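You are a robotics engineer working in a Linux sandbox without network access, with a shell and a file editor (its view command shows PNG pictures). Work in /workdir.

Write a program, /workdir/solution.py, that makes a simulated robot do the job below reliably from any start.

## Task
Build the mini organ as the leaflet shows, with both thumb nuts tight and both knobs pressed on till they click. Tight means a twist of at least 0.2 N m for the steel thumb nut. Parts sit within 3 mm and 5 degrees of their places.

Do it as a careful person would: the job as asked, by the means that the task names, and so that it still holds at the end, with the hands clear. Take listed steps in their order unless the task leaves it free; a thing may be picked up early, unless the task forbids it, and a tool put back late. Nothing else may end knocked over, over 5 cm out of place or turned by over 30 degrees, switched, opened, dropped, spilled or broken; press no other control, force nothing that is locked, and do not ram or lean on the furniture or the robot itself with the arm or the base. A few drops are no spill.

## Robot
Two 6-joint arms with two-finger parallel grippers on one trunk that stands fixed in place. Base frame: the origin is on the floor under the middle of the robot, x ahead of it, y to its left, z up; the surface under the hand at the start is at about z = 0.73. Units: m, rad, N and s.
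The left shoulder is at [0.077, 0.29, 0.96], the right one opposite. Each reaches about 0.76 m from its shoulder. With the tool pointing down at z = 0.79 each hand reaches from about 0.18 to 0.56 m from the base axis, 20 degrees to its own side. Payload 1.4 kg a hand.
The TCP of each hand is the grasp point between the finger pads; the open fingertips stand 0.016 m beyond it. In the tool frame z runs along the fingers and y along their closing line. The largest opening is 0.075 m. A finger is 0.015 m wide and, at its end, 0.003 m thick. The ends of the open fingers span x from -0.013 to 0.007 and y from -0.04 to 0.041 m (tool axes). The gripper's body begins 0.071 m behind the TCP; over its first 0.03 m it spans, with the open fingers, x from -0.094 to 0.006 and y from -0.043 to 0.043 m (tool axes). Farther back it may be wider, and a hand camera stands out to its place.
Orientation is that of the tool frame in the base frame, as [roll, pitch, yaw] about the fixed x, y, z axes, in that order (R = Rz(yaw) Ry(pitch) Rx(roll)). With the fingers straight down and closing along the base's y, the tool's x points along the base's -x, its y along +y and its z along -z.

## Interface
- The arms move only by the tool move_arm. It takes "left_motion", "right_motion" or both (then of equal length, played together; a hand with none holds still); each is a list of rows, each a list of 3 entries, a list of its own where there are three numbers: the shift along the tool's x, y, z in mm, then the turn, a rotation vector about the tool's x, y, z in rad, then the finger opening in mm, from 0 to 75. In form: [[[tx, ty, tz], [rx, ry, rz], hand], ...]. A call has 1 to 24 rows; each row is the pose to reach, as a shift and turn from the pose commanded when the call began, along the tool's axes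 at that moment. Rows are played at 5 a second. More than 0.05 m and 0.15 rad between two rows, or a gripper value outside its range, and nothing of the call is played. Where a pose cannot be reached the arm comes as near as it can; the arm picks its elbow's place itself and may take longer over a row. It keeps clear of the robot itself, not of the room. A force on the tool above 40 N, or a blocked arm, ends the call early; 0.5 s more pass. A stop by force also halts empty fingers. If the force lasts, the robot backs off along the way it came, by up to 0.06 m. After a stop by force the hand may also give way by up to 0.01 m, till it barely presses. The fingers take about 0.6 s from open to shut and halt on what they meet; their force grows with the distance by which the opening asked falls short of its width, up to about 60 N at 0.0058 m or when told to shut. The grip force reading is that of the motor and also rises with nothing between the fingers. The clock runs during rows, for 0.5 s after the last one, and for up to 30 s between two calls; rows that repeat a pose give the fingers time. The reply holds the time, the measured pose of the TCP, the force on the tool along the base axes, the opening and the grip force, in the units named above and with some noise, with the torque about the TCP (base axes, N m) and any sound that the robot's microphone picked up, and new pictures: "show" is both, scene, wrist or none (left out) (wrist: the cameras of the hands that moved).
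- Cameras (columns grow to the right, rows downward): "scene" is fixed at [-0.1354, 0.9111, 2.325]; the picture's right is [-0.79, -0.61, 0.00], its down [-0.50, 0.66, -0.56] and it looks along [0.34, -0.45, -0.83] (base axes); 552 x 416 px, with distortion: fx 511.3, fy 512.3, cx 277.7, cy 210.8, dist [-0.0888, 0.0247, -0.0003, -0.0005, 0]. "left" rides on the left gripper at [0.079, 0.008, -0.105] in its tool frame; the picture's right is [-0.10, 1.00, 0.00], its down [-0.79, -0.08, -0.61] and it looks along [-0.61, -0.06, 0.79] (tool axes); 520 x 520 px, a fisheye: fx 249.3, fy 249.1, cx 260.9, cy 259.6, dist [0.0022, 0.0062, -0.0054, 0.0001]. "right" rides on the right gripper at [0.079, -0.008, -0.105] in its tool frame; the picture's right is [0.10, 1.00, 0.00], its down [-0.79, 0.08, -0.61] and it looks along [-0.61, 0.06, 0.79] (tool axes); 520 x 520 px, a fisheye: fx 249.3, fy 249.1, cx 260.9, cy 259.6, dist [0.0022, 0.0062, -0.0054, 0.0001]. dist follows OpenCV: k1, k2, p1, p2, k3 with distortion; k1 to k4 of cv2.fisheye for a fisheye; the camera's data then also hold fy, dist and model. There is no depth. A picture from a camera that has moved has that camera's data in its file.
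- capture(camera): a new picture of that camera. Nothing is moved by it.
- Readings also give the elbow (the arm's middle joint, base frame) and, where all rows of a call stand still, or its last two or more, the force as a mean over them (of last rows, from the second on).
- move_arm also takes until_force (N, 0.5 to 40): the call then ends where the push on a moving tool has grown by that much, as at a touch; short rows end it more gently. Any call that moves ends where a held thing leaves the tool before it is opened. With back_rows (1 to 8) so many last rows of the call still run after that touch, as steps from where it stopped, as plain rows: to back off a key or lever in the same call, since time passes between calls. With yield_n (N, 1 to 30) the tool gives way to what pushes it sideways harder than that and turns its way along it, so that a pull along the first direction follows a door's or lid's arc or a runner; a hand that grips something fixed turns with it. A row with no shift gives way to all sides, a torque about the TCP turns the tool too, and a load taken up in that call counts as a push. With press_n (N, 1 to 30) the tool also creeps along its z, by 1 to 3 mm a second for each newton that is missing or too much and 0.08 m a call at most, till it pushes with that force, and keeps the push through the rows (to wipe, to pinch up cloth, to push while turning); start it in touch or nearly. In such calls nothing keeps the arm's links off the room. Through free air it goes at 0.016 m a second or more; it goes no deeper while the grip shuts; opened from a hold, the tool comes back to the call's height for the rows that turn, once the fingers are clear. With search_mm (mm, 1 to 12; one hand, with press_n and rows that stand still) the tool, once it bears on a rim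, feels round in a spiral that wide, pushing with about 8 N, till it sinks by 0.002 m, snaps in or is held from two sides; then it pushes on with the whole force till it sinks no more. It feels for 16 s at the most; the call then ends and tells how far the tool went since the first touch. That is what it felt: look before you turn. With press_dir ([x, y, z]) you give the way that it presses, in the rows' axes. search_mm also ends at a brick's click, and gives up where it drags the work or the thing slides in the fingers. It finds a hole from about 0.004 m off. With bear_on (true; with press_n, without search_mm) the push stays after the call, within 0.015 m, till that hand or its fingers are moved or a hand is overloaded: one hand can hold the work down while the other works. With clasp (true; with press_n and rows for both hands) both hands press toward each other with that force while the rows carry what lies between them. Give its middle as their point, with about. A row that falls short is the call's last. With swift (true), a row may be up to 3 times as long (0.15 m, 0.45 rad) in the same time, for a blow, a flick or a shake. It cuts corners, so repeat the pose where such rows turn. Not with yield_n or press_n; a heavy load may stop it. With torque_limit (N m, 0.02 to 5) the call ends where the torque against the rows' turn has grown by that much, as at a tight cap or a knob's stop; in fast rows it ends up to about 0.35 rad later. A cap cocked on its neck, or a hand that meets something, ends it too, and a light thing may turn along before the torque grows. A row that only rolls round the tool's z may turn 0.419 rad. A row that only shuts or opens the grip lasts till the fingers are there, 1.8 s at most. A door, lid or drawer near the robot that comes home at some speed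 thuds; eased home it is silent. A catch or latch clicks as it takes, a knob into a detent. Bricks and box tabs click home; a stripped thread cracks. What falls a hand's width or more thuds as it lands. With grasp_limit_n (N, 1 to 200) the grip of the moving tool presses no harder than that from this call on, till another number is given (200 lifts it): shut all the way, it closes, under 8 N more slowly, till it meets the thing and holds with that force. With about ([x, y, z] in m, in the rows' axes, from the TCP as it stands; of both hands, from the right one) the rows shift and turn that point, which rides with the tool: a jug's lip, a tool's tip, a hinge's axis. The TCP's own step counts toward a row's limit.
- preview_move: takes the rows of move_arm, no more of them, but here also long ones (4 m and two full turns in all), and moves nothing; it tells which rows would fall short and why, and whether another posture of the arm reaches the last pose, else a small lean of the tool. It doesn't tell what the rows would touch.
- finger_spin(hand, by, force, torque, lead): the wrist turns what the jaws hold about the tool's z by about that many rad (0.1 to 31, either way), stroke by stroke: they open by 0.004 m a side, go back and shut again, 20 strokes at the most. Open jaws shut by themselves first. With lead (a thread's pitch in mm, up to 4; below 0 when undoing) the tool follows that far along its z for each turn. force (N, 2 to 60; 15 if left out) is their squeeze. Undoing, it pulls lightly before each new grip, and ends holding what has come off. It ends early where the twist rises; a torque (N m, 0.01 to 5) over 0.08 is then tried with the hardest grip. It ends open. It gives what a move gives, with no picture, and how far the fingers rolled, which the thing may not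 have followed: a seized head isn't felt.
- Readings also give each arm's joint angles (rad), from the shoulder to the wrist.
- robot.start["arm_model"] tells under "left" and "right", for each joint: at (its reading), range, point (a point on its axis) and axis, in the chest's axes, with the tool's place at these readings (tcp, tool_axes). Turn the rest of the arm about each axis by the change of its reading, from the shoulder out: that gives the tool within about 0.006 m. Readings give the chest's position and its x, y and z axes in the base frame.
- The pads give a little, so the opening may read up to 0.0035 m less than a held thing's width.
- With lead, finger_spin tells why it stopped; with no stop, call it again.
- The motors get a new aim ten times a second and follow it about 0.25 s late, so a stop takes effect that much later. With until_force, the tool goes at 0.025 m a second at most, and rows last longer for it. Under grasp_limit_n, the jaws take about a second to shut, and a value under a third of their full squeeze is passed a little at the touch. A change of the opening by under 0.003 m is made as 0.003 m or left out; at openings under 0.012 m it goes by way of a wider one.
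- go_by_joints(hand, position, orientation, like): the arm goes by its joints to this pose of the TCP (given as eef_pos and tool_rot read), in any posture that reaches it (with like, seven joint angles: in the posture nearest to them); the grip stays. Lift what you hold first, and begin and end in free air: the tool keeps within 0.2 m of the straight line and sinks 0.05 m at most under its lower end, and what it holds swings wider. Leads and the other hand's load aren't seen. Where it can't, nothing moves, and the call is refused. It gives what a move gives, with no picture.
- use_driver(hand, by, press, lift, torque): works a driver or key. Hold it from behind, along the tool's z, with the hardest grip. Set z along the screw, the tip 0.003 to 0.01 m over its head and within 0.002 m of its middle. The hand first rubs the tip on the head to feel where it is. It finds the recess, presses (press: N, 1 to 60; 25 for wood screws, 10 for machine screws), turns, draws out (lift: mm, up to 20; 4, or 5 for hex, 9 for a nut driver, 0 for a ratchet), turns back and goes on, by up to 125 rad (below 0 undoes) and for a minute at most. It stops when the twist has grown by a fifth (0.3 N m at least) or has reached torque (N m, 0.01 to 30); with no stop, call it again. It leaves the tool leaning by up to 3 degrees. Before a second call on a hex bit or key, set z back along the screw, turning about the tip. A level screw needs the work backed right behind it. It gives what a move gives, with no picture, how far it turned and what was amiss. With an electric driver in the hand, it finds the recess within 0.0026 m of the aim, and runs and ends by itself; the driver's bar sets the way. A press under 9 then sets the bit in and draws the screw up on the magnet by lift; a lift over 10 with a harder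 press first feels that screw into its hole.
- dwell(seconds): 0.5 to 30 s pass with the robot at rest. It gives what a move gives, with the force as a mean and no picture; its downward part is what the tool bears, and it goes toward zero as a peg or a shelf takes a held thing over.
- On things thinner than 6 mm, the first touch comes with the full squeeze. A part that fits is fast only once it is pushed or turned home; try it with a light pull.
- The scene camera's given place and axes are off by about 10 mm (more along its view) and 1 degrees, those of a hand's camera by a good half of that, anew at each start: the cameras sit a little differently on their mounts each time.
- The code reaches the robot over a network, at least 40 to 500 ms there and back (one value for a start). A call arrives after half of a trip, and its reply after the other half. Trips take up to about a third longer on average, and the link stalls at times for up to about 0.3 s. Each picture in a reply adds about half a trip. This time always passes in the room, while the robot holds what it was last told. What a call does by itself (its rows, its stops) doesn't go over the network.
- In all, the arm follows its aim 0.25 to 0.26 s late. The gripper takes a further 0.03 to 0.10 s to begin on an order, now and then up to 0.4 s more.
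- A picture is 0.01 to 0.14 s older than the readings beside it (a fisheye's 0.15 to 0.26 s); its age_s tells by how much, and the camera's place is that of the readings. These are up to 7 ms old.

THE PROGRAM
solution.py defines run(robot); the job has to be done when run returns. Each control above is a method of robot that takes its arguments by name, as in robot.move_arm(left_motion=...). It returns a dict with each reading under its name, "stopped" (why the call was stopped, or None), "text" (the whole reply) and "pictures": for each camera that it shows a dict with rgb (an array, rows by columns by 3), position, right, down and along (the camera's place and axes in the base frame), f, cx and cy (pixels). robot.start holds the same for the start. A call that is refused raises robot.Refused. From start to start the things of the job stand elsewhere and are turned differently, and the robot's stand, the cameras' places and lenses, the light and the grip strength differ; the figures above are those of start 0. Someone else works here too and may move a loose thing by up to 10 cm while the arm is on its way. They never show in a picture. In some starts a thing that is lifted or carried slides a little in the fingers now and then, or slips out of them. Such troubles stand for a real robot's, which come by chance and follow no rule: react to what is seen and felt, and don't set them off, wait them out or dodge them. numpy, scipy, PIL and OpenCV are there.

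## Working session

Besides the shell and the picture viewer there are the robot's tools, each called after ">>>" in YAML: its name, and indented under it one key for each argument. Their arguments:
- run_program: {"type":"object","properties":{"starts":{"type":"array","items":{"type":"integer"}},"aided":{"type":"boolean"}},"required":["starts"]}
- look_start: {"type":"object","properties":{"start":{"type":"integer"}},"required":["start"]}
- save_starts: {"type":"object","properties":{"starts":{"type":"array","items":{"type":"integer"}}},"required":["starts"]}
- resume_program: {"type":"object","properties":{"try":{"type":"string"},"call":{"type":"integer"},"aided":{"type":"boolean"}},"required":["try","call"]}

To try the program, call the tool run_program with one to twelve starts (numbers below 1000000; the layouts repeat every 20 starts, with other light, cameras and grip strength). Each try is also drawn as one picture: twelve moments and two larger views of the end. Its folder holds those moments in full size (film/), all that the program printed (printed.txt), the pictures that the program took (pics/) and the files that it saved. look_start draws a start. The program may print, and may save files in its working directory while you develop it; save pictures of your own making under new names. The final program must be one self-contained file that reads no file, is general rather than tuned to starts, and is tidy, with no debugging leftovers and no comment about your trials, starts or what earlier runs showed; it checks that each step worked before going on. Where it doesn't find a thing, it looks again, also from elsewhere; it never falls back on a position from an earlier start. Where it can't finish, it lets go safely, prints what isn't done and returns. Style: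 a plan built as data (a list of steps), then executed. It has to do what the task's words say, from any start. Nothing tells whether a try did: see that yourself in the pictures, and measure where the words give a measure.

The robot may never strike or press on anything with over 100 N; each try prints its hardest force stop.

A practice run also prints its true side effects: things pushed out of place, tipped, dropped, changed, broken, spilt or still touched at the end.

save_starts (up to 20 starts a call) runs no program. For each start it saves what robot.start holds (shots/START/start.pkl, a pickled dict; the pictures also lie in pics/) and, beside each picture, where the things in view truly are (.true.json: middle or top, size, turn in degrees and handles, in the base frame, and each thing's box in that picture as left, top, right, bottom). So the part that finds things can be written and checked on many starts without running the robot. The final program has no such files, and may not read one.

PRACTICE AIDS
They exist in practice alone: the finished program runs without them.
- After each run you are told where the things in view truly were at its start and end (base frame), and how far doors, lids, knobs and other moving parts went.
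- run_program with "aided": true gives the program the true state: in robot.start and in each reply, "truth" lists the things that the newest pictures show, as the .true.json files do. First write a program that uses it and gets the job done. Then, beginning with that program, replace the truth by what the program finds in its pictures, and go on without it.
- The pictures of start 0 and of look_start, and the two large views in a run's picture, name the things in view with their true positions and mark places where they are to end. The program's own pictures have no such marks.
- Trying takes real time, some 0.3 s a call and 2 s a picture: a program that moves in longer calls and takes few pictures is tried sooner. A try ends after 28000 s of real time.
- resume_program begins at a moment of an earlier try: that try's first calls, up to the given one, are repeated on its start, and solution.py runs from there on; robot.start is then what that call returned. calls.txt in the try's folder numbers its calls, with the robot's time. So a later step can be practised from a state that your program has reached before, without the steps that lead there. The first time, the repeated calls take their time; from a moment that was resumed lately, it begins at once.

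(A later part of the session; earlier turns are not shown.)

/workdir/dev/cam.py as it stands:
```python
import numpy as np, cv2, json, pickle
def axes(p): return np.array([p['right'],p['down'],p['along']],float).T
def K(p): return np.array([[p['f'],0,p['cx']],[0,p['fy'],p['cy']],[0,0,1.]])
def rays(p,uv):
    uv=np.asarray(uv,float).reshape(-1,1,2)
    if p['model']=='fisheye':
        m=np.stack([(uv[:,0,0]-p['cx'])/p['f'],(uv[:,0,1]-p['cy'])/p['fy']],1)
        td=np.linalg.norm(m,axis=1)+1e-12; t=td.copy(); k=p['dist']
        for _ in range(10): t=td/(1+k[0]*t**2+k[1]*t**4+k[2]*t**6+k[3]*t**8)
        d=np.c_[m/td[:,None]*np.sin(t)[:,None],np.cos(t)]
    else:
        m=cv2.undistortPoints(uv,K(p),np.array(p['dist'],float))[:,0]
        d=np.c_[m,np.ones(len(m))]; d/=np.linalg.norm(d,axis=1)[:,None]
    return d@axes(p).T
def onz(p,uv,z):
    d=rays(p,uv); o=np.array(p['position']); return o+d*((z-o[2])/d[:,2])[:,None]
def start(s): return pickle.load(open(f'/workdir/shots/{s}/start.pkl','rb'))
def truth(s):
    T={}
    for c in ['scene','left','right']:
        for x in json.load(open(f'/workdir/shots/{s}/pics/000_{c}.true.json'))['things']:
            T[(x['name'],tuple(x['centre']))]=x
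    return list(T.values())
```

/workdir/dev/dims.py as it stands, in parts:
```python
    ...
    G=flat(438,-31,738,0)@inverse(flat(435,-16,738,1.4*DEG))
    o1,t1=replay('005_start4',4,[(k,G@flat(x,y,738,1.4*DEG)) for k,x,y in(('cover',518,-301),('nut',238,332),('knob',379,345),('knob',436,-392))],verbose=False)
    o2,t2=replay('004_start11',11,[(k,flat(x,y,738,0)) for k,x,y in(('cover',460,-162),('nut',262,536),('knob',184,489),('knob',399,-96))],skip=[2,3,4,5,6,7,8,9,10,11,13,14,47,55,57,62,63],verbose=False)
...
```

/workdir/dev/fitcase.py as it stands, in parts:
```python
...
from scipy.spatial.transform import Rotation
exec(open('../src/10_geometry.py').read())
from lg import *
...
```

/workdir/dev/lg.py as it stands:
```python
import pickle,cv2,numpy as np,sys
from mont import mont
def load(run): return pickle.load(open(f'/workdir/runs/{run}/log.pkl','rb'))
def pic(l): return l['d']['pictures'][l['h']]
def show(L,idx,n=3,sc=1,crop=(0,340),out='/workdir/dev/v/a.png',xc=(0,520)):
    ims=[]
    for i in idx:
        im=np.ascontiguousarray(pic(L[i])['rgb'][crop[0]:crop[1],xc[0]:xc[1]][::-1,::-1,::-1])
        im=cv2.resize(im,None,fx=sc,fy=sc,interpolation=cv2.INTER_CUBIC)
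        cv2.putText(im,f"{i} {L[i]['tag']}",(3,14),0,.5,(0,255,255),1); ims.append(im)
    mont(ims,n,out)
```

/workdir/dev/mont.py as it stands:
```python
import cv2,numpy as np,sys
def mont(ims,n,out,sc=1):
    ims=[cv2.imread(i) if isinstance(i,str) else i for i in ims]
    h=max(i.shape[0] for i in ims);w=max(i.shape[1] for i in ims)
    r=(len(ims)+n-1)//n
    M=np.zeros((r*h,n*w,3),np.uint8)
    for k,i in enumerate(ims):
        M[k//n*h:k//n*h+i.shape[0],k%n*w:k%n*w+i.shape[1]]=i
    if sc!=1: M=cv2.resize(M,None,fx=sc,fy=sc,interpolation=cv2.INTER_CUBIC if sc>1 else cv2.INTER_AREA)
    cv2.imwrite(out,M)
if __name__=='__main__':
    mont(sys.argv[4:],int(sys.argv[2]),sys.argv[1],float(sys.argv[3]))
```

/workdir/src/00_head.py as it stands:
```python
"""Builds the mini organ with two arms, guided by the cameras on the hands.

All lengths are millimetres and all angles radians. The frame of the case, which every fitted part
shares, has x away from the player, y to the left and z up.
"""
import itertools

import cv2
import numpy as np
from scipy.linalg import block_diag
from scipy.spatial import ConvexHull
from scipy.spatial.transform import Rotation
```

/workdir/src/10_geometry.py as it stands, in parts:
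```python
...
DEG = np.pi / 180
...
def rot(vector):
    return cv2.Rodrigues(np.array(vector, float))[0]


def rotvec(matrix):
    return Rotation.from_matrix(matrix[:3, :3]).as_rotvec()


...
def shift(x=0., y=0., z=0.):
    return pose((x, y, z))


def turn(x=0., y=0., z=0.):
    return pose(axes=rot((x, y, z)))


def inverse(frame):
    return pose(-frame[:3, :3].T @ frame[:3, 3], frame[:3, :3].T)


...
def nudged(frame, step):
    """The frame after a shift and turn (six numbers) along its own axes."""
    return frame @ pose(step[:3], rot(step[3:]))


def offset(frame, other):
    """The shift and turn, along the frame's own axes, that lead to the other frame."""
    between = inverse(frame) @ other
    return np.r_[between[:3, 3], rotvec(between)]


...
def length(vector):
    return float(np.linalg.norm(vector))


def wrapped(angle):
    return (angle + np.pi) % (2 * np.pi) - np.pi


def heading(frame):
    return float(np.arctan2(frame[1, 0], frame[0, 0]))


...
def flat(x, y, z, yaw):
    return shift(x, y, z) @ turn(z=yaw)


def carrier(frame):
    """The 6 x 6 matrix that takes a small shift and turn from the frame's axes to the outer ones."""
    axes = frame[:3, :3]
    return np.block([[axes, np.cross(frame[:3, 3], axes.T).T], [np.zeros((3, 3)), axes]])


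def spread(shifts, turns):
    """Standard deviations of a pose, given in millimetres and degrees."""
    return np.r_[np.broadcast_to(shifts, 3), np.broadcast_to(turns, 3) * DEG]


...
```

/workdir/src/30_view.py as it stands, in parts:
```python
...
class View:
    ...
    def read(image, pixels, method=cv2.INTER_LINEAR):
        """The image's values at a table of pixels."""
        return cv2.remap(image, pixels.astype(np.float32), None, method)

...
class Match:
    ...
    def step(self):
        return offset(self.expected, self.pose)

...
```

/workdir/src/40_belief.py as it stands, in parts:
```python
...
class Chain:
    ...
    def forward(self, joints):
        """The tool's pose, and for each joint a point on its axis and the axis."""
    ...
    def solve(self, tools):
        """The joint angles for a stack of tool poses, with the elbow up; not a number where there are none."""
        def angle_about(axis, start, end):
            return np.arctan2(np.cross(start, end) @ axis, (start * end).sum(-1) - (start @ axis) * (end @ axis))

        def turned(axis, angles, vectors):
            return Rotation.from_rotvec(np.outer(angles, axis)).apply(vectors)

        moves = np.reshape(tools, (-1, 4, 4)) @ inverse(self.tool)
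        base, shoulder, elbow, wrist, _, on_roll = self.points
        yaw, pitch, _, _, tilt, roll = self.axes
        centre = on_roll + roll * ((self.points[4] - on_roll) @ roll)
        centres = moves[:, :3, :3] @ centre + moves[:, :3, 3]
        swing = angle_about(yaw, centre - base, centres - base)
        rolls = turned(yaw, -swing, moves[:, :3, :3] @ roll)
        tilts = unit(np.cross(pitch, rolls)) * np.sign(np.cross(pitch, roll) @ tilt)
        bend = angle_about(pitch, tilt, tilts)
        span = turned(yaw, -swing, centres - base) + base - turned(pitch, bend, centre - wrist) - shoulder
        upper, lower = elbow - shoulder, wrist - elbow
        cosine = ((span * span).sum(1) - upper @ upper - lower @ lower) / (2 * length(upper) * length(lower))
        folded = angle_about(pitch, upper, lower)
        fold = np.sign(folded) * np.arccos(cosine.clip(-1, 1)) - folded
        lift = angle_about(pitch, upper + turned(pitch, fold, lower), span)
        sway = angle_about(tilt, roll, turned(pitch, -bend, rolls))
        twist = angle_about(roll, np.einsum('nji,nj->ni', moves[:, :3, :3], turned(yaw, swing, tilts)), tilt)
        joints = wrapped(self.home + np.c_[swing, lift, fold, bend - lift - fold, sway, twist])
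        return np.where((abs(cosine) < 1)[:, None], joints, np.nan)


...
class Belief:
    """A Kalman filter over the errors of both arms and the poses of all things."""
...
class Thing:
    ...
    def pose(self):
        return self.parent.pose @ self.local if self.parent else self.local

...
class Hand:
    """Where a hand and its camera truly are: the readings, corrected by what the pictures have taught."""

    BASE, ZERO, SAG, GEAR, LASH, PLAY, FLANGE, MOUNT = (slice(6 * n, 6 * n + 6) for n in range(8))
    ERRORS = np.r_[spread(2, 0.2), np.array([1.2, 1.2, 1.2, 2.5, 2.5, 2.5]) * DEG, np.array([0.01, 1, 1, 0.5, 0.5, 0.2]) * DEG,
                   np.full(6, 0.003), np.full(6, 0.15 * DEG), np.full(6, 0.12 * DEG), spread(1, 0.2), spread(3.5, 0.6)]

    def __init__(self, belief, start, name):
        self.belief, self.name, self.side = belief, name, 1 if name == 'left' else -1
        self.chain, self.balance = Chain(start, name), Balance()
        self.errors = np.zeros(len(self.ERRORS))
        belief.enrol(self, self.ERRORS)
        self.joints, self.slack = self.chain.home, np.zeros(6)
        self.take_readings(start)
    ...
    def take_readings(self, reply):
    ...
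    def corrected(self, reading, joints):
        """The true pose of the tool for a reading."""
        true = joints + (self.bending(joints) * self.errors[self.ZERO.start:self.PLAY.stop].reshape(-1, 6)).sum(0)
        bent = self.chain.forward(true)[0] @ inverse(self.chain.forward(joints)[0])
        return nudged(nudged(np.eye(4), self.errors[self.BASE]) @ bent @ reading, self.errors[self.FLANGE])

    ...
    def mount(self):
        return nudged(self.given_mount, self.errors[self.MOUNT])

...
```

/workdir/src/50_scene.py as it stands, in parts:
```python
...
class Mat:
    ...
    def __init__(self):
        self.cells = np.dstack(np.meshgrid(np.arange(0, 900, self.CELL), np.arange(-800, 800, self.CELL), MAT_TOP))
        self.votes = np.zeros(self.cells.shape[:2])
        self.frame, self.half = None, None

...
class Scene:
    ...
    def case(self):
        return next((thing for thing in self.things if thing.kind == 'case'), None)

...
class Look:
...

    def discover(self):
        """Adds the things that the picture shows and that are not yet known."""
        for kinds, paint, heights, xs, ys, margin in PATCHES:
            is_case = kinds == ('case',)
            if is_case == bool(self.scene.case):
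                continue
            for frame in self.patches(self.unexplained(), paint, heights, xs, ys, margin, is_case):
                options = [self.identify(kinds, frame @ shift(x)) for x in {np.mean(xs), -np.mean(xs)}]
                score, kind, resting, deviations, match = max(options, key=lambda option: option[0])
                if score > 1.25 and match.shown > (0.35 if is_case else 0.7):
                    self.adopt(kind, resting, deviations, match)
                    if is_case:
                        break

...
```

View /workdir/dev/v/a.png

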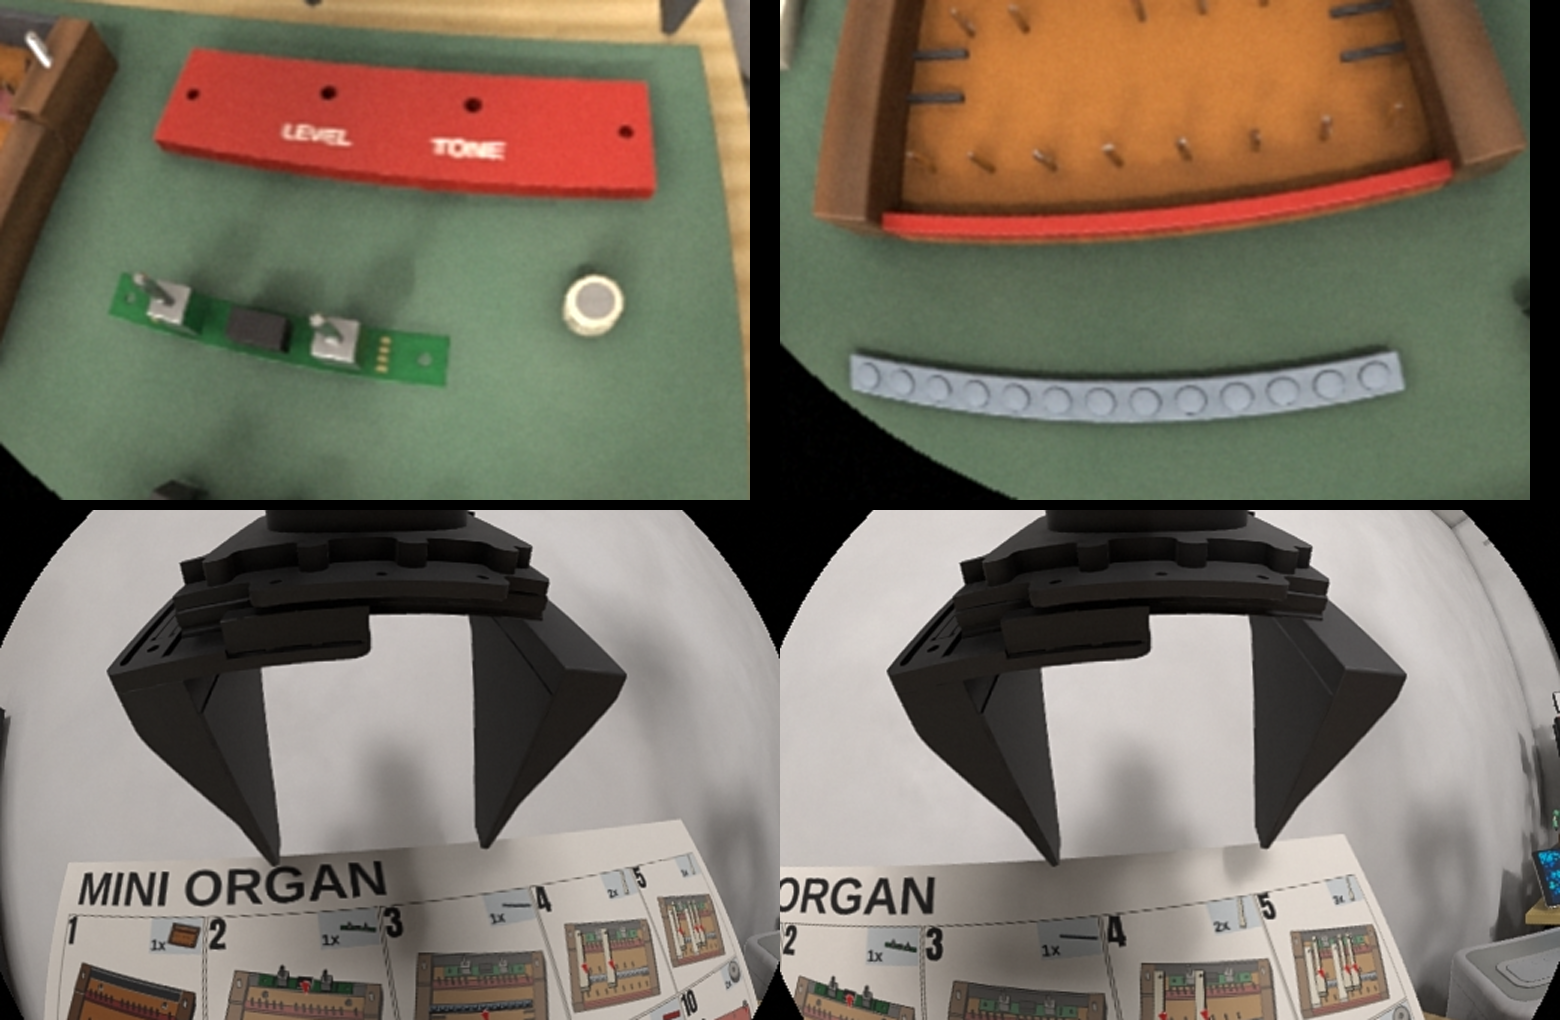

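```bash
cd /workdir/dev && python - <<'E'
from lg import *
L=load('005_start4')
def cut(l,x0,x1,y0,y1,sc): return cv2.resize(np.ascontiguousarray(pic(l)['rgb'][::-1,::-1,::-1][y0:y1,x0:x1]),None,fx=sc,fy=sc,interpolation=cv2.INTER_CUBIC)
mont([cut(L[20],110,260,360,510,3),cut(L[19],200,350,340,490,3)],2,'v/a.png')
E
```

```text
(no output)
```

View /workdir/dev/v/a.png

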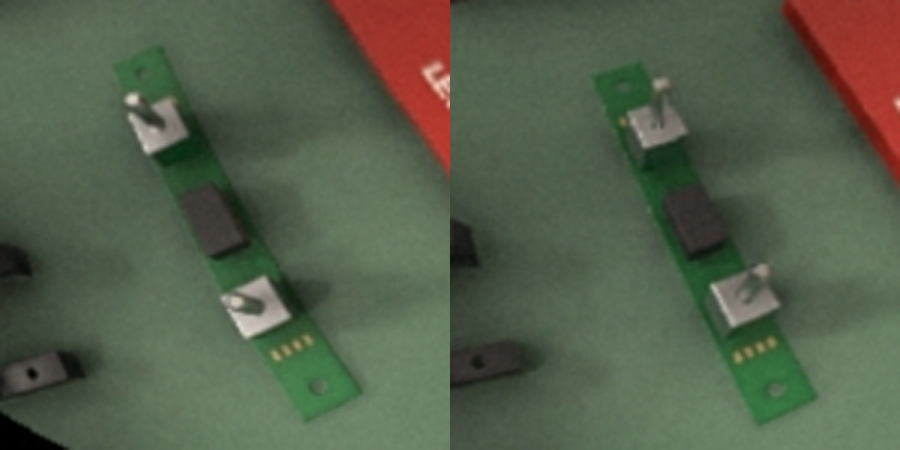

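```bash
cd /workdir && head -5 runs/005_start4/calls.txt && python - <<'E'
import re
def sub(f,a,b):
    s=open(f).read(); assert s.count(a)==1,(f,a,s.count(a)); open(f,'w').write(s.replace(a,b))
sub('src/40_belief.py','spread(3.5, 0.6)]','spread((3.5, 3.5, 6), 0.6)]')
sub('src/00_head.py','import itertools\n','import itertools\nfrom collections import Counter, namedtuple\n')
sub('src/10_geometry.py','''def carrier(frame):''','''def pointing(yaw, pitch):
    """The tool's axes with its fingers down, leaning forward by the pitch, and its camera looking along the yaw."""
    return turn(z=yaw) @ turn(y=np.pi - pitch)


def carrier(frame):''')
E
cat > src/60_motion.py <<'E'
# ---------------------------------------------------------------- moving an arm

FINGER_TIP, WIDE_OPEN = 16., 75.
TRAVEL_HEIGHT = MAT_TOP + 115
CHEST_FRONT, CHEST_TOP = 150., 840.


class Stuck(Exception):
    """Something that was tried has not worked."""


class Arm(Hand):
    """A hand that can be moved. Goals are true poses of the tool; commands are what the robot is told."""

    FRICTION = np.array([2.2, 5.5, 3.5, 3.5, 3.5, 3.5]) / 1000
    MOST_ROWS, SETTLING_ROWS = 24, 2

    def __init__(self, robot, belief, name):
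        super().__init__(belief, robot.start, name)
        self.robot, self.reply = robot, robot.start
        self.command, self.opening = self.reading, WIDE_OPEN
        self.pull = np.zeros(6)

    def strain(self, tools):
        """How awkward each of a stack of tool poses is; endless where it cannot be taken."""
        tools = np.reshape(tools, (-1, 4, 4))
        joints = self.chain.solve(tools) - self.errors[self.ZERO]
        spare = np.minimum(joints - self.chain.limits[:, 0], self.chain.limits[:, 1] - joints).min(1) - 0.04
        bent = joints[:, 2] - 0.58
        eyes = tools[:, :3] @ self.mount[:, 3]
        off_chest = np.hypot((eyes[:, 0] - CHEST_FRONT).clip(0), (eyes[:, 2] - CHEST_TOP).clip(0)) - 36
        ahead = tools[:, 0, 3] - CHEST_FRONT - 20 - 60 * abs(tools[:, 0, 1]) - 100 * tools[:, 0, 0].clip(0)
        own_side = tools[:, 1, 3] * self.side + 220
        margins = np.array([spare / 0.15, bent / 0.4, off_chest / 25, ahead / 25, own_side / 100])
        return np.where((margins > 0).all(0), 3 * ((1 - margins).clip(0) ** 2).sum(0), np.inf)

    def reading_for(self, tool):
        reading = tool @ inverse(self.pose) @ self.reading
        for _ in range(4):
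            reading = reading @ inverse(self.corrected(reading, self.chain.solve(reading)[0])) @ tool
        return reading

    def take_reply(self, reply):
        self.reply = reply
        self.take_readings(reply)
        if reply['stopped'] or 'as far as' in reply['text']:
            self.command, self.pull = self.reading, np.zeros(6)
            return False
        return True

    def play(self, commands, **options):
        """Sends one call of rows, and tells whether it ran to its end."""
        steps = [offset(self.command, command) for command in commands]
        before = self.chain.solve([self.command, self.reading])
        rows = [[step[:3].tolist(), step[3:].tolist(), float(self.opening)] for step in steps]
        reply = self.robot.move_arm(**{self.name + '_motion': rows}, **options)
        self.command = pose(commands[-1][:3, 3], rot(rotvec(commands[-1])))
        whole = self.take_reply(reply)
        told, moved = self.chain.solve([self.command, self.reading]) - before
        self.pull = np.where(abs(moved) > 0.001, np.sign(moved), (self.pull + (told - moved) / self.FRICTION).clip(-1, 1))
        return whole

    def legs(self, start, end, pace):
        """Eased rows from one command to another, in pieces that fit into a call."""
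        first, last = self.chain.solve([start, end])
        errors = [offset(self.chain.forward(joints)[0], frame) for joints, frame in ((first, start), (last, end))]

        def between(share):
            frame = nudged(self.chain.forward(first + share * (last - first))[0], errors[0] + share * (errors[1] - errors[0]))
            return pose(start[:3, 3] + share * (end - start)[:3, 3], frame)

        swing = 8 * max(length(offset(between(n / 8), between((n + 1) / 8))[3:]) for n in range(8))
        needed = np.pi / 2 * max(length((end - start)[:3, 3]) / pace, swing / 0.14)
        count = max(needed, min(2 + 3.5 * np.sqrt(needed), 10))
        pieces = int(np.ceil(count / (self.MOST_ROWS - self.SETTLING_ROWS)))
        eased = (1 - np.cos(np.linspace(0, np.pi, int(np.ceil(count / pieces)) + 1)[1:])) / 2
        return [[between((piece + share) / pieces) for share in eased] for piece in range(pieces)]

    def follow(self, commands, pace=40., **options):
        """Goes through the commands, coming to rest at each."""
        rows = []
        for start, end in zip([self.command] + commands, commands):
            for leg in self.legs(start, end, pace):
                if len(rows + leg) > self.MOST_ROWS - self.SETTLING_ROWS:
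                    if not self.play(rows):
                        return False
                    rows = []
                rows += leg
        return self.play(rows + rows[-1:] * (self.SETTLING_ROWS if 'show' in options else 1), **options)

    def go(self, *tools, **options):
        return self.follow([self.reading_for(tool) for tool in tools], **options)

    def travel(self, tool, **options):
        """Goes to a pose by way of the free air over the table."""
        far = length((tool - self.pose)[:2, 3]) > 25 or length(offset(self.pose, tool)[3:]) > 0.2
        above = [shift(z=TRAVEL_HEIGHT - end[2, 3]) @ end for end in (self.pose, tool) if far and end[2, 3] < TRAVEL_HEIGHT - 8]
        return self.go(*above, tool, **options)

    def steer(self, tool, **options):
        """Goes to a nearby pose closely, making up for how far each joint trails its command."""
        told, now, wanted = self.chain.solve([self.command, self.reading, self.reading_for(tool)])
        change = wanted - now
        slack = self.FRICTION * (np.sign(change) - self.pull) * (abs(change) / 0.001).clip(0, 1)
        return self.follow([self.chain.forward(told + change + slack)[0]], **options)

    def set_fingers(self, opening, **options):
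        self.opening = opening
        return self.play([self.command] * 2, **options)

    def picture(self):
        """The picture that came with the last move, or else a new one."""
        pictures, self.reply = self.reply.get('pictures') or {}, dict(self.reply, pictures=None)
        return pictures.get(self.name) or self.robot.capture(camera=self.name)['pictures'][self.name]

    def viewpoint(self, place, yaw):
        """A pose from which the camera looks down on a place, as nearly along the yaw as is easy."""
        options = list(itertools.product(range(-80, 241, 40), range(0, 41, 10), range(-90, 91, 30)))
        tools = np.array([flat(*place[:2], MAT_TOP + 140 + pitch, yaw + aside * DEG) @ shift(-back) @ pointing(0, pitch * DEG)
                          for back, pitch, aside in options])
        costs = self.strain(tools) + abs(np.array(options)) @ (1 / 100, 1 / 60, 1 / 60)
        return tools[costs.argmin()] if np.isfinite(costs.min()) else None

    def park(self):
        rest = shift(270, self.side * 400, MAT_TOP + 200) @ pointing(self.side * 0.3, 0.15)
        if length((rest - self.pose)[:3, 3]) > 30:
            self.travel(rest)


E
python - <<'E'
def sub(f,a,b):
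    s=open(f).read(); assert s.count(a)==1,(f,a,s.count(a)); open(f,'w').write(s.replace(a,b))
f='/workdir/src/40_belief.py'
sub(f,'''        joints = wrapped(self.home + np.c_[swing, lift, fold, bend - lift - fold, sway, twist])
        return np.where((abs(cosine) < 1)[:, None], joints, np.nan)
''','''        return wrapped(self.home + np.c_[swing, lift, fold, bend - lift - fold, sway, twist])
''')
sub(f,'with the elbow up; not a number where there are none.','with the elbow up, or straight if they are too far.')
E
cat > dev/ed.py <<'E'
def sub(f,a,b,n=1):
    import glob
    f=glob.glob('/workdir/src/%s*.py'%f)[0] if '/' not in f else f
    s=open(f).read(); assert s.count(a)==n,(f,a,s.count(a)); open(f,'w').write(s.replace(a,b))
def between(f,a,b,new):
    import glob
    f=glob.glob('/workdir/src/%s*.py'%f)[0] if '/' not in f else f
    s=open(f).read(); assert s.count(a)==1,(f,a,s.count(a)); i=s.index(a); j=s.index(b,i+1) if b else len(s); open(f,'w').write(s[:i]+new+s[j:])
E
cd dev && python - <<'E'
from core import *
st=cam.start(0)
class R: start=st
a=Arm(R,Belief(),'left')
for p in (0,10,20,30,40,50):
    xs=np.arange(150,800,5);T=np.array([shift(x,300,765)@pointing(0,p*DEG) for x in xs]);s=a.strain(T);J=a.chain.solve(T)
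    s2=a.strain(shift(z=88)@T)
    print(p,xs[np.isfinite(s)][[0,-1]],xs[s<.5][[0,-1]],'hover',xs[np.isfinite(s2)][[0,-1]],'straight',J[-1,2],xs[J[:,2]>J[-1,2]+1e-6][-1])
t=time.time();print(a.viewpoint(np.array([650,400,738]),0),time.time()-t)
E
```

```text
1 3.7 s move_arm
2 8.0 s move_arm
3 11.7 s move_arm
4 15.3 s move_arm
5 19.0 s move_arm
0 [250 540] [275 525] hover [175 525] straight 0.24031720925709088 550
10 [280 580] [300 570] hover [175 565] straight 0.24031720925709088 590
20 [300 625] [315 610] hover [175 610] straight 0.24031720925709088 635
30 [310 665] [325 655] hover [175 655] straight 0.24031720925709088 675
40 [315 705] [330 695] hover [175 695] straight 0.24031720925709088 715
50 [335 740] [355 730] hover [315 735] straight 0.24031720925709088 750
[[ -0.77   0.     0.64 650.  ]
 [  0.     1.     0.   400.  ]
 [ -0.64   0.    -0.77 918.  ]
 [  0.     0.     0.     1.  ]] 0.016196012496948242
```

```bash
cd /workdir/dev && python - <<'E'
from ed import *
sub('50','''    def discover(self):
        """Adds the things that the picture shows and that are not yet known."""
        for kinds, paint, heights, xs, ys, margin in PATCHES:
            is_case = kinds == ('case',)
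            if is_case == bool(self.scene.case):
                continue
''','''    def discover(self, patches):
        """Adds the things that the picture shows and that are not yet known."""
        for kinds, paint, heights, xs, ys, margin in patches:
            is_case = kinds == ('case',)
''')
sub('50','self.frame, self.half = None, None','self.frame, self.half = shift(z=MAT_TOP), np.full(2, 1000.)')
sub('80','''        if search:
            self.scene.mat.add(look.view, arm.camera)
        if search or not self.scene.case:
            look.discover()
''','''        if not self.scene.case:
            look.discover(PATCHES[:1])
        elif search:
            self.scene.mat.add(look.view, arm.camera)
            look.discover(PATCHES[1:])
''')
E
./build.sh x1.py; cat > t3.py <<'E'
from core import *
for s in range(20):
    class R: start=cam.start(s)
    w=Watcher(R);t=time.time();o=[]
    for a in w.arms:
        k=w.look(a);m=k.matches.get(w.scene.case);o.append(m and np.array([m.edges,m.paint,m.clear,m.shown,m.surprise]))
    c=[t for t in cam.truth(s) if 'case' in t['name']][0]
    print(s,*o,w.scene.case and (w.scene.case.pose[:2,3]-np.array(c['centre'][:2])*1000,round(heading(w.scene.case.pose)/DEG)),round(time.time()-t,1))
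E
python t3.py
```

```text
1200 solution.py
0 [0.73 0.81 0.98 0.78 3.2 ] [0.63 0.72 0.98 0.77 3.52] (array([-27.41, -21.56]), -2) 0.7
1 [0.72 0.83 1.   0.94 1.78] [0.62 0.77 0.99 0.9  2.16] (array([-12.9 , -13.96]), 0) 0.4
2 None None None 0.2
3 None [0.66 0.77 0.98 0.74 3.96] (array([-44.34,  23.72]), 5) 0.4
4 None [0.69 0.77 0.99 0.86 1.22] (array([-1.64,  9.39]), 2) 0.4
5 [0.63 0.8  0.99 0.93 1.8 ] [0.71 0.79 1.   0.98 1.42] (array([1.52, 3.03]), 1) 0.4
6 None [0.75 0.79 0.98 0.88 2.56] (array([ 4.47, 19.14]), 2) 0.4
7 None [0.68 0.77 0.97 0.91 3.43] (array([-12.61,   1.61]), 3) 0.3
8 [0.64 0.8  1.   0.93 1.12] [0.84 0.83 1.   0.98 3.6 ] (array([ 8.78, -5.28]), -4) 0.3
9 [0.72 0.82 1.   0.9  2.35] [0.72 0.8  0.99 0.94 3.19] (array([-18.43, -11.06]), 0) 0.3
10 None [0.59 0.75 0.97 0.83 2.39] (array([ 3.99, 17.27]), 1) 0.4
11 [0.75 0.83 1.   0.97 1.37] [0.62 0.77 1.   0.93 1.94] (array([9.75, 4.67]), 0) 0.4
12 [0.74 0.85 1.   0.96 2.06] [0.77 0.84 0.99 0.98 2.73] (array([-17.9 , -13.66]), 0) 0.3
13 None [0.69 0.76 0.99 0.85 1.83] (array([10.81, -4.86]), -4) 0.4
14 None [0.8  0.82 1.   0.95 2.96] (array([17.87, 11.67]), -3) 0.5
15 None None None 0.4
16 None [0.65 0.81 0.99 0.81 2.32] (array([-28.02,  20.4 ]), 4) 0.5
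17 [0.68 0.77 0.98 0.79 3.66] [0.51 0.61 0.98 0.88 3.46] (array([-31.29, -22.54]), -4) 0.3
18 None None None 0.2
19 None [0.64 0.79 0.98 0.81 3.61] (array([ 5.32, 22.09]), 0) 0.5
```

>>> run_program:
  starts: [0,1,2,3,8,10,11,12,14,15,18,19]

```text
start 0: the program ran to its end; ended at 100 s after 14 calls; force stops 0; side effects: none; picture: runs/008_start0/film.png
truly, at the start (base frame, m): mini organ case middle [0.494, 0.024, 0.769], turned -89.0 degrees; loose white key middle [0.542, 0.262, 0.746], turned -90.0 degrees; loose white key middle [0.366, 0.26, 0.746], turned -89.0 degrees; loose white key middle [0.581, 0.465, 0.746], turned -78.0 degrees; loose white key middle [0.366, 0.203, 0.746], turned -88.0 degrees; loose white key middle [0.541, 0.317, 0.746], turned -88.0 degrees; loose white key middle [0.556, 0.225, 0.746], turned 91.0 degrees; loose white key middle [0.338, 0.302, 0.746], turned -94.0 degrees; loose white key middle [0.541, 0.393, 0.746], turned 92.0 degrees; loose black key middle [0.35, -0.122, 0.751], turned -139.0 degrees; loose black key middle [0.348, -0.2, 0.751], turned -88.0 degrees; loose black key middle [0.342, -0.336, 0.751], turned -92.0 degrees; loose black key middle [0.349, -0.296, 0.751], turned -87.0 degrees; loose black key middle [0.444, -0.41, 0.751], turned -89.0 degrees; contact strip middle [0.357, 0.026, 0.742], turned -77.0 degrees; encoder circuit board middle [0.465, -0.221, 0.763], turned -89.0 degrees
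truly, at the end (base frame, m): mini organ case middle [0.494, 0.024, 0.769], turned -89.0 degrees; loose white key middle [0.542, 0.262, 0.746], turned -90.0 degrees; loose white key middle [0.366, 0.26, 0.746], turned -89.0 degrees; loose white key middle [0.581, 0.465, 0.746], turned -78.0 degrees; loose white key middle [0.366, 0.203, 0.746], turned -88.0 degrees; loose white key middle [0.541, 0.317, 0.746], turned -88.0 degrees; loose white key middle [0.556, 0.225, 0.746], turned 91.0 degrees; loose white key middle [0.338, 0.302, 0.746], turned -94.0 degrees; loose white key middle [0.541, 0.393, 0.746], turned 92.0 degrees; loose black key middle [0.35, -0.122, 0.751], turned -139.0 degrees; loose black key middle [0.348, -0.2, 0.751], turned -88.0 degrees; loose black key middle [0.342, -0.336, 0.751], turned -92.0 degrees; loose black key middle [0.349, -0.296, 0.751], turned -87.0 degrees; loose black key middle [0.444, -0.41, 0.751], turned -89.0 degrees; contact strip middle [0.357, 0.026, 0.742], turned -77.0 degrees; encoder circuit board middle [0.465, -0.221, 0.763], turned -89.0 degrees


























































































































































































































































































































































































































































































































































































































































































































































































































































































































































































































































































































































































































































































































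

























































































































































































































































































































































































































































































































































































































































































































































































































































 11143226125
calls 14 t 99.3 cpu 53

start 1: the program ran to its end; ended at 90 s after 14 calls; force stops 0; side effects: none; picture: runs/008_start1/film.png
truly, at the start (base frame, m): mini organ case middle [0.393, 0.077, 0.769], turned -90.0 degrees; loose white key middle [0.443, 0.314, 0.746], turned -91.0 degrees; loose white key middle [0.267, 0.314, 0.746], turned -90.0 degrees; loose white key middle [0.515, 0.482, 0.746], turned -72.0 degrees; loose white key middle [0.206, 0.182, 0.746], turned 180.0 degrees; loose white key middle [0.542, 0.367, 0.745], turned 96.0 degrees; loose white key middle [0.443, 0.258, 0.746], turned -89.0 degrees; loose white key middle [0.267, 0.371, 0.746], turned -92.0 degrees; loose white key middle [0.399, 0.421, 0.746], turned 165.0 degrees; loose black key middle [0.27, -0.086, 0.751], turned -93.0 degrees; loose black key middle [0.243, -0.145, 0.751], turned -89.0 degrees; loose black key middle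 [0.243, -0.194, 0.751], turned -91.0 degrees; loose black key middle [0.28, -0.239, 0.751], turned 106.0 degrees; loose black key middle [0.217, -0.335, 0.751], turned -48.0 degrees; contact strip middle [0.238, 0.077, 0.742], turned -90.0 degrees; encoder circuit board middle [0.36, -0.168, 0.763], turned -90.0 degrees
truly, at the end (base frame, m): mini organ case middle [0.393, 0.077, 0.769], turned -90.0 degrees; loose white key middle [0.443, 0.314, 0.746], turned -91.0 degrees; loose white key middle [0.267, 0.314, 0.746], turned -90.0 degrees; loose white key middle [0.515, 0.482, 0.746], turned -72.0 degrees; loose white key middle [0.206, 0.182, 0.746], turned 180.0 degrees; loose white key middle [0.542, 0.367, 0.745], turned 96.0 degrees; loose white key middle [0.443, 0.258, 0.746], turned -89.0 degrees; loose white key middle [0.267, 0.371, 0.746], turned -92.0 degrees; loose white key middle [0.399, 0.421, 0.746], turned 165.0 degrees; loose black key middle [0.27, -0.086, 0.751], turned -93.0 degrees; loose black key middle [0.243, -0.145, 0.751], turned -89.0 degrees; loose black key middle [0.243, -0.194, 0.751], turned -91.0 degrees; loose black key middle [0.28, -0.239, 0.751], turned 106.0 degrees; loose black key middle [0.217, -0.335, 0.751], turned -48.0 degrees; contact strip middle [0.238, 0.077, 0.742], turned -90.0 degrees; encoder circuit board middle [0.36, -0.168, 0.763], turned -90.0 degrees





















































































































































































































































































































































































































































































































































































































































































































































































































































































































































































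






























































































































































































































































































































































































































































































































































































































































































































































































































































































































































































































































































































































































 111333261210
calls 14 t 90.2 cpu 44

start 2: the program ran to its end; ended at 94 s after 15 calls; force stops 0; side effects: none; picture: runs/008_start2/film.png
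truly, at the start (base frame, m): mini organ case middle [0.535, 0.023, 0.769], turned -90.0 degrees; loose white key middle [0.585, 0.26, 0.746], turned -91.0 degrees; loose white key middle [0.409, 0.26, 0.746], turned -90.0 degrees; loose white key middle [0.585, 0.428, 0.746], turned -92.0 degrees; loose white key middle [0.409, 0.203, 0.746], turned -88.0 degrees; loose white key middle [0.585, 0.315, 0.746], turned -88.0 degrees; loose white key middle [0.585, 0.204, 0.746], turned -89.0 degrees; loose white key middle [0.416, 0.315, 0.746], turned 76.0 degrees; loose white key middle [0.585, 0.372, 0.746], turned -90.0 degrees; loose black key middle [0.386, -0.152, 0.751], turned -92.0 degrees; loose black key middle [0.386, -0.2, 0.751], turned -89.0 degrees; loose black key middle [0.4, -0.247, 0.751], turned -105.0 degrees; loose black key middle [0.408, -0.328, 0.751], turned -112.0 degrees; loose black key middle [0.364, -0.397, 0.751], turned -83.0 degrees; contact strip middle [0.383, 0.008, 0.742], turned -64.0 degrees; encoder circuit board middle [0.503, -0.222, 0.763], turned -90.0 degrees
truly, at the end (base frame, m): mini organ case middle [0.535, 0.023, 0.769], turned -90.0 degrees; loose white key middle [0.585, 0.26, 0.746], turned -91.0 degrees; loose white key middle [0.409, 0.26, 0.746], turned -90.0 degrees; loose white key middle [0.585, 0.428, 0.746], turned -92.0 degrees; loose white key middle [0.409, 0.203, 0.746], turned -88.0 degrees; loose white key middle [0.585, 0.315, 0.746], turned -88.0 degrees; loose white key middle [0.585, 0.204, 0.746], turned -89.0 degrees; loose white key middle [0.416, 0.315, 0.746], turned 76.0 degrees; loose white key middle [0.585, 0.372, 0.746], turned -90.0 degrees; loose black key middle [0.386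, -0.152, 0.751], turned -92.0 degrees; loose black key middle [0.386, -0.2, 0.751], turned -89.0 degrees; loose black key middle [0.4, -0.247, 0.751], turned -105.0 degrees; loose black key middle [0.408, -0.328, 0.751], turned -112.0 degrees; loose black key middle [0.364, -0.397, 0.751], turned -83.0 degrees; contact strip middle [0.383, 0.008, 0.742], turned -64.0 degrees; encoder circuit board middle [0.503, -0.222, 0.763], turned -90.0 degrees


























































































































































































































































































































































































































































































































































































































































































































































































































































































































































































































































































































































































































































































































































































































































































































































































































































































































































































































































































































































































































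

























































































































































 11133237111
calls 15 t 93.0 cpu 34

start 3: the program ran to its end; ended at 95 s after 14 calls; force stops 0; side effects: none; picture: runs/008_start3/film.png
truly, at the start (base frame, m): mini organ case middle [0.535, -0.027, 0.769], turned -90.0 degrees; loose white key middle [0.585, 0.21, 0.746], turned -91.0 degrees; loose white key middle [0.409, 0.21, 0.746], turned -90.0 degrees; loose white key middle [0.626, 0.382, 0.746], turned 95.0 degrees; loose white key middle [0.409, 0.153, 0.746], turned -88.0 degrees; loose white key middle [0.668, 0.272, 0.746], turned -90.0 degrees; loose white key middle [0.585, 0.154, 0.746], turned -89.0 degrees; loose white key middle [0.403, 0.271, 0.746], turned -82.0 degrees; loose white key middle [0.688, 0.313, 0.745], turned 91.0 degrees; loose black key middle [0.363, -0.197, 0.751], turned -112.0 degrees; loose black key middle [0.551, -0.414, 0.751], turned -11.0 degrees; loose black key middle [0.386, -0.298, 0.751], turned -91.0 degrees; loose black key middle [0.36, -0.38, 0.751], turned -6.0 degrees; loose black key middle [0.438, -0.431, 0.751], turned -10.0 degrees; contact strip middle [0.38, -0.027, 0.742], turned -90.0 degrees; encoder circuit board middle [0.495, -0.261, 0.763], turned -96.0 degrees
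truly, at the end (base frame, m): mini organ case middle [0.535, -0.027, 0.769], turned -90.0 degrees; loose white key middle [0.585, 0.21, 0.746], turned -91.0 degrees; loose white key middle [0.409, 0.21, 0.746], turned -90.0 degrees; loose white key middle [0.626, 0.382, 0.746], turned 95.0 degrees; loose white key middle [0.409, 0.153, 0.746], turned -88.0 degrees; loose white key middle [0.668, 0.272, 0.746], turned -90.0 degrees; loose white key middle [0.585, 0.154, 0.746], turned -89.0 degrees; loose white key middle [0.403, 0.271, 0.746], turned -82.0 degrees; loose white key middle [0.688, 0.313, 0.745], turned 91.0 degrees; loose black key middle [0.363, -0.197, 0.751], turned -112.0 degrees; loose black key middle [0.551, -0.414, 0.751], turned -11.0 degrees; loose black key middle [0.386, -0.298, 0.751], turned -91.0 degrees; loose black key middle [0.36, -0.38, 0.751], turned -6.0 degrees; loose black key middle [0.438, -0.431, 0.751], turned -10.0 degrees; contact strip middle [0.38, -0.027, 0.742], turned -90.0 degrees; encoder circuit board middle [0.495, -0.261, 0.763], turned -96.0 degrees

























































































































































































































































































































































































































































































































































































































































































































































































































































































































































































































































































































































































































































































































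


























































































































































































































































































































































































































































































































































































































































































































































































































































 111442291214
calls 14 t 94.5 cpu 48

start 8: the program ran to its end; ended at 98 s after 14 calls; force stops 0; side effects: none; picture: runs/008_start8/film.png
truly, at the start (base frame, m): mini organ case middle [0.385, 0.073, 0.769], turned -90.0 degrees; loose white key middle [0.435, 0.31, 0.746], turned -91.0 degrees; loose white key middle [0.259, 0.31, 0.746], turned -90.0 degrees; loose white key middle [0.433, 0.485, 0.746], turned 66.0 degrees; loose white key middle [0.238, 0.237, 0.746], turned -98.0 degrees; loose white key middle [0.433, 0.366, 0.746], turned 83.0 degrees; loose white key middle [0.435, 0.254, 0.746], turned -89.0 degrees; loose white key middle [0.259, 0.366, 0.746], turned -92.0 degrees; loose white key middle [0.435, 0.422, 0.746], turned -90.0 degrees; loose black key middle [0.187, 0.114, 0.751], turned 21.0 degrees; loose black key middle [0.264, -0.137, 0.751], turned -130.0 degrees; loose black key middle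 [0.212, -0.297, 0.751], turned 91.0 degrees; loose black key middle [0.236, -0.246, 0.751], turned -88.0 degrees; loose black key middle [0.351, -0.296, 0.751], turned -100.0 degrees; contact strip middle [0.23, 0.073, 0.742], turned -90.0 degrees; encoder circuit board middle [0.345, -0.194, 0.763], turned 103.0 degrees
truly, at the end (base frame, m): mini organ case middle [0.385, 0.073, 0.769], turned -90.0 degrees; loose white key middle [0.435, 0.31, 0.746], turned -91.0 degrees; loose white key middle [0.259, 0.31, 0.746], turned -90.0 degrees; loose white key middle [0.433, 0.485, 0.746], turned 66.0 degrees; loose white key middle [0.238, 0.237, 0.746], turned -98.0 degrees; loose white key middle [0.433, 0.366, 0.746], turned 83.0 degrees; loose white key middle [0.435, 0.254, 0.746], turned -89.0 degrees; loose white key middle [0.259, 0.366, 0.746], turned -92.0 degrees; loose white key middle [0.435, 0.422, 0.746], turned -90.0 degrees; loose black key middle [0.187, 0.114, 0.751], turned 21.0 degrees; loose black key middle [0.264, -0.137, 0.751], turned -130.0 degrees; loose black key middle [0.212, -0.297, 0.751], turned 91.0 degrees; loose black key middle [0.236, -0.246, 0.751], turned -88.0 degrees; loose black key middle [0.351, -0.296, 0.751], turned -100.0 degrees; contact strip middle [0.23, 0.073, 0.742], turned -90.0 degrees; encoder circuit board middle [0.345, -0.194, 0.763], turned 103.0 degrees






















































































































































































































































































































































































































































































































































































































































































































































































































































































































































































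





























































































































































































































































































































































































































































































































































































































































































































































































































































































































































































































































































































































































 11122226126
calls 14 t 97.7 cpu 51

start 10: the program ran to its end; ended at 94 s after 14 calls; force stops 0; side effects: none; picture: runs/008_start10/film.png
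truly, at the start (base frame, m): mini organ case middle [0.485, -0.027, 0.769], turned -90.0 degrees; loose white key middle [0.535, 0.21, 0.746], turned -91.0 degrees; loose white key middle [0.359, 0.21, 0.746], turned -90.0 degrees; loose white key middle [0.512, 0.412, 0.746], turned -100.0 degrees; loose white key middle [0.359, 0.153, 0.746], turned -88.0 degrees; loose white key middle [0.535, 0.265, 0.746], turned -88.0 degrees; loose white key middle [0.535, 0.154, 0.746], turned -89.0 degrees; loose white key middle [0.339, 0.423, 0.742], turned -92.0 degrees; loose white key middle [0.535, 0.322, 0.746], turned -90.0 degrees; loose black key middle [0.336, -0.202, 0.751], turned -92.0 degrees; loose black key middle [0.336, -0.25, 0.751], turned -89.0 degrees; loose black key middle [0.391, -0.437, 0.751], turned -87.0 degrees; loose black key middle [0.462, -0.348, 0.751], turned 103.0 degrees; loose black key middle [0.311, -0.341, 0.751], turned 3.0 degrees; contact strip middle [0.369, -0.077, 0.742], turned 91.0 degrees; encoder circuit board middle [0.46, -0.234, 0.763], turned -82.0 degrees
truly, at the end (base frame, m): mini organ case middle [0.485, -0.027, 0.769], turned -90.0 degrees; loose white key middle [0.535, 0.21, 0.746], turned -91.0 degrees; loose white key middle [0.359, 0.21, 0.746], turned -90.0 degrees; loose white key middle [0.512, 0.412, 0.746], turned -100.0 degrees; loose white key middle [0.359, 0.153, 0.746], turned -88.0 degrees; loose white key middle [0.535, 0.265, 0.746], turned -88.0 degrees; loose white key middle [0.535, 0.154, 0.746], turned -89.0 degrees; loose white key middle [0.339, 0.423, 0.742], turned -92.0 degrees; loose white key middle [0.535, 0.322, 0.746], turned -90.0 degrees; loose black key middle [0.336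, -0.202, 0.751], turned -92.0 degrees; loose black key middle [0.336, -0.25, 0.751], turned -89.0 degrees; loose black key middle [0.391, -0.437, 0.751], turned -87.0 degrees; loose black key middle [0.462, -0.348, 0.751], turned 103.0 degrees; loose black key middle [0.311, -0.341, 0.751], turned 3.0 degrees; contact strip middle [0.369, -0.077, 0.742], turned 91.0 degrees; encoder circuit board middle [0.46, -0.234, 0.763], turned -82.0 degrees




























































































































































































































































































































































































































































































































































































































































































































































































































































































































































































































































































































































































































































































































































































































































































































































































































































































































































































































































































































































































































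























































































































































 11123325129
calls 14 t 93.6 cpu 47

start 11: the program ran to its end; ended at 89 s after 14 calls; force stops 0; side effects: none; picture: runs/008_start11/film.png
truly, at the start (base frame, m): mini organ case middle [0.385, 0.123, 0.769], turned -90.0 degrees; loose white key middle [0.435, 0.36, 0.746], turned -91.0 degrees; loose white key middle [0.259, 0.36, 0.746], turned -90.0 degrees; loose white key middle [0.435, 0.528, 0.746], turned -92.0 degrees; loose white key middle [0.259, 0.304, 0.746], turned -88.0 degrees; loose white key middle [0.435, 0.415, 0.746], turned -88.0 degrees; loose white key middle [0.435, 0.304, 0.746], turned -89.0 degrees; loose white key middle [0.259, 0.416, 0.746], turned -92.0 degrees; loose white key middle [0.435, 0.472, 0.746], turned -90.0 degrees; loose black key middle [0.222, 0.051, 0.751], turned 80.0 degrees; loose black key middle [0.236, -0.1, 0.751], turned -89.0 degrees; loose black key middle [0.236, -0.148, 0.751], turned -91.0 degrees; loose black key middle [0.227, -0.29, 0.751], turned -46.0 degrees; loose black key middle [0.32, -0.302, 0.751], turned -118.0 degrees; contact strip middle [0.219, 0.19, 0.742], turned -115.0 degrees; encoder circuit board middle [0.353, -0.122, 0.763], turned -90.0 degrees
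truly, at the end (base frame, m): mini organ case middle [0.385, 0.123, 0.769], turned -90.0 degrees; loose white key middle [0.435, 0.36, 0.746], turned -91.0 degrees; loose white key middle [0.259, 0.36, 0.746], turned -90.0 degrees; loose white key middle [0.435, 0.528, 0.746], turned -92.0 degrees; loose white key middle [0.259, 0.304, 0.746], turned -88.0 degrees; loose white key middle [0.435, 0.415, 0.746], turned -88.0 degrees; loose white key middle [0.435, 0.304, 0.746], turned -89.0 degrees; loose white key middle [0.259, 0.416, 0.746], turned -92.0 degrees; loose white key middle [0.435, 0.472, 0.746], turned -90.0 degrees; loose black key middle [0.222, 0.051, 0.751], turned 80.0 degrees; loose black key middle [0.236, -0.1, 0.751], turned -89.0 degrees; loose black key middle [0.236, -0.148, 0.751], turned -91.0 degrees; loose black key middle [0.227, -0.29, 0.751], turned -46.0 degrees; loose black key middle [0.32, -0.302, 0.751], turned -118.0 degrees; contact strip middle [0.219, 0.19, 0.742], turned -115.0 degrees; encoder circuit board middle [0.353, -0.122, 0.763], turned -90.0 degrees



























































































































































































































































































































































































































































































































































































































































































































































































































































































































































































































































































































































































































































































































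
























































































































































































































































































































































































































































































































































































































































































































































































































































 11133225117
calls 14 t 89.2 cpu 42

start 12: the program ran to its end; ended at 89 s after 14 calls; force stops 0; side effects: none; picture: runs/008_start12/film.png
truly, at the start (base frame, m): mini organ case middle [0.385, 0.023, 0.769], turned -90.0 degrees; loose white key middle [0.435, 0.26, 0.746], turned -91.0 degrees; loose white key middle [0.259, 0.26, 0.746], turned -90.0 degrees; loose white key middle [0.436, 0.442, 0.746], turned 94.0 degrees; loose white key middle [0.24, 0.209, 0.746], turned 102.0 degrees; loose white key middle [0.435, 0.315, 0.746], turned -88.0 degrees; loose white key middle [0.435, 0.204, 0.746], turned -89.0 degrees; loose white key middle [0.234, 0.325, 0.746], turned 74.0 degrees; loose white key middle [0.487, 0.364, 0.746], turned 90.0 degrees; loose black key middle [0.236, -0.152, 0.751], turned -92.0 degrees; loose black key middle [0.219, -0.292, 0.751], turned -73.0 degrees; loose black key middle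 [0.236, -0.248, 0.751], turned -91.0 degrees; loose black key middle [0.229, -0.39, 0.751], turned 91.0 degrees; loose black key middle [0.403, -0.215, 0.751], turned 7.0 degrees; contact strip middle [0.23, 0.023, 0.742], turned -90.0 degrees; encoder circuit board middle [0.342, -0.293, 0.763], turned 92.0 degrees
truly, at the end (base frame, m): mini organ case middle [0.385, 0.023, 0.769], turned -90.0 degrees; loose white key middle [0.435, 0.26, 0.746], turned -91.0 degrees; loose white key middle [0.259, 0.26, 0.746], turned -90.0 degrees; loose white key middle [0.436, 0.442, 0.746], turned 94.0 degrees; loose white key middle [0.24, 0.209, 0.746], turned 102.0 degrees; loose white key middle [0.435, 0.315, 0.746], turned -88.0 degrees; loose white key middle [0.435, 0.204, 0.746], turned -89.0 degrees; loose white key middle [0.234, 0.325, 0.746], turned 74.0 degrees; loose white key middle [0.487, 0.364, 0.746], turned 90.0 degrees; loose black key middle [0.236, -0.152, 0.751], turned -92.0 degrees; loose black key middle [0.219, -0.292, 0.751], turned -73.0 degrees; loose black key middle [0.236, -0.248, 0.751], turned -91.0 degrees; loose black key middle [0.229, -0.39, 0.751], turned 91.0 degrees; loose black key middle [0.403, -0.215, 0.751], turned 7.0 degrees; contact strip middle [0.23, 0.023, 0.742], turned -90.0 degrees; encoder circuit board middle [0.342, -0.293, 0.763], turned 92.0 degrees

































































































































































































































































































































































































































































































































































































































































































































































































































































































































































































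



































































































































































































































































































































































































































































































































































































































































































































































































































































































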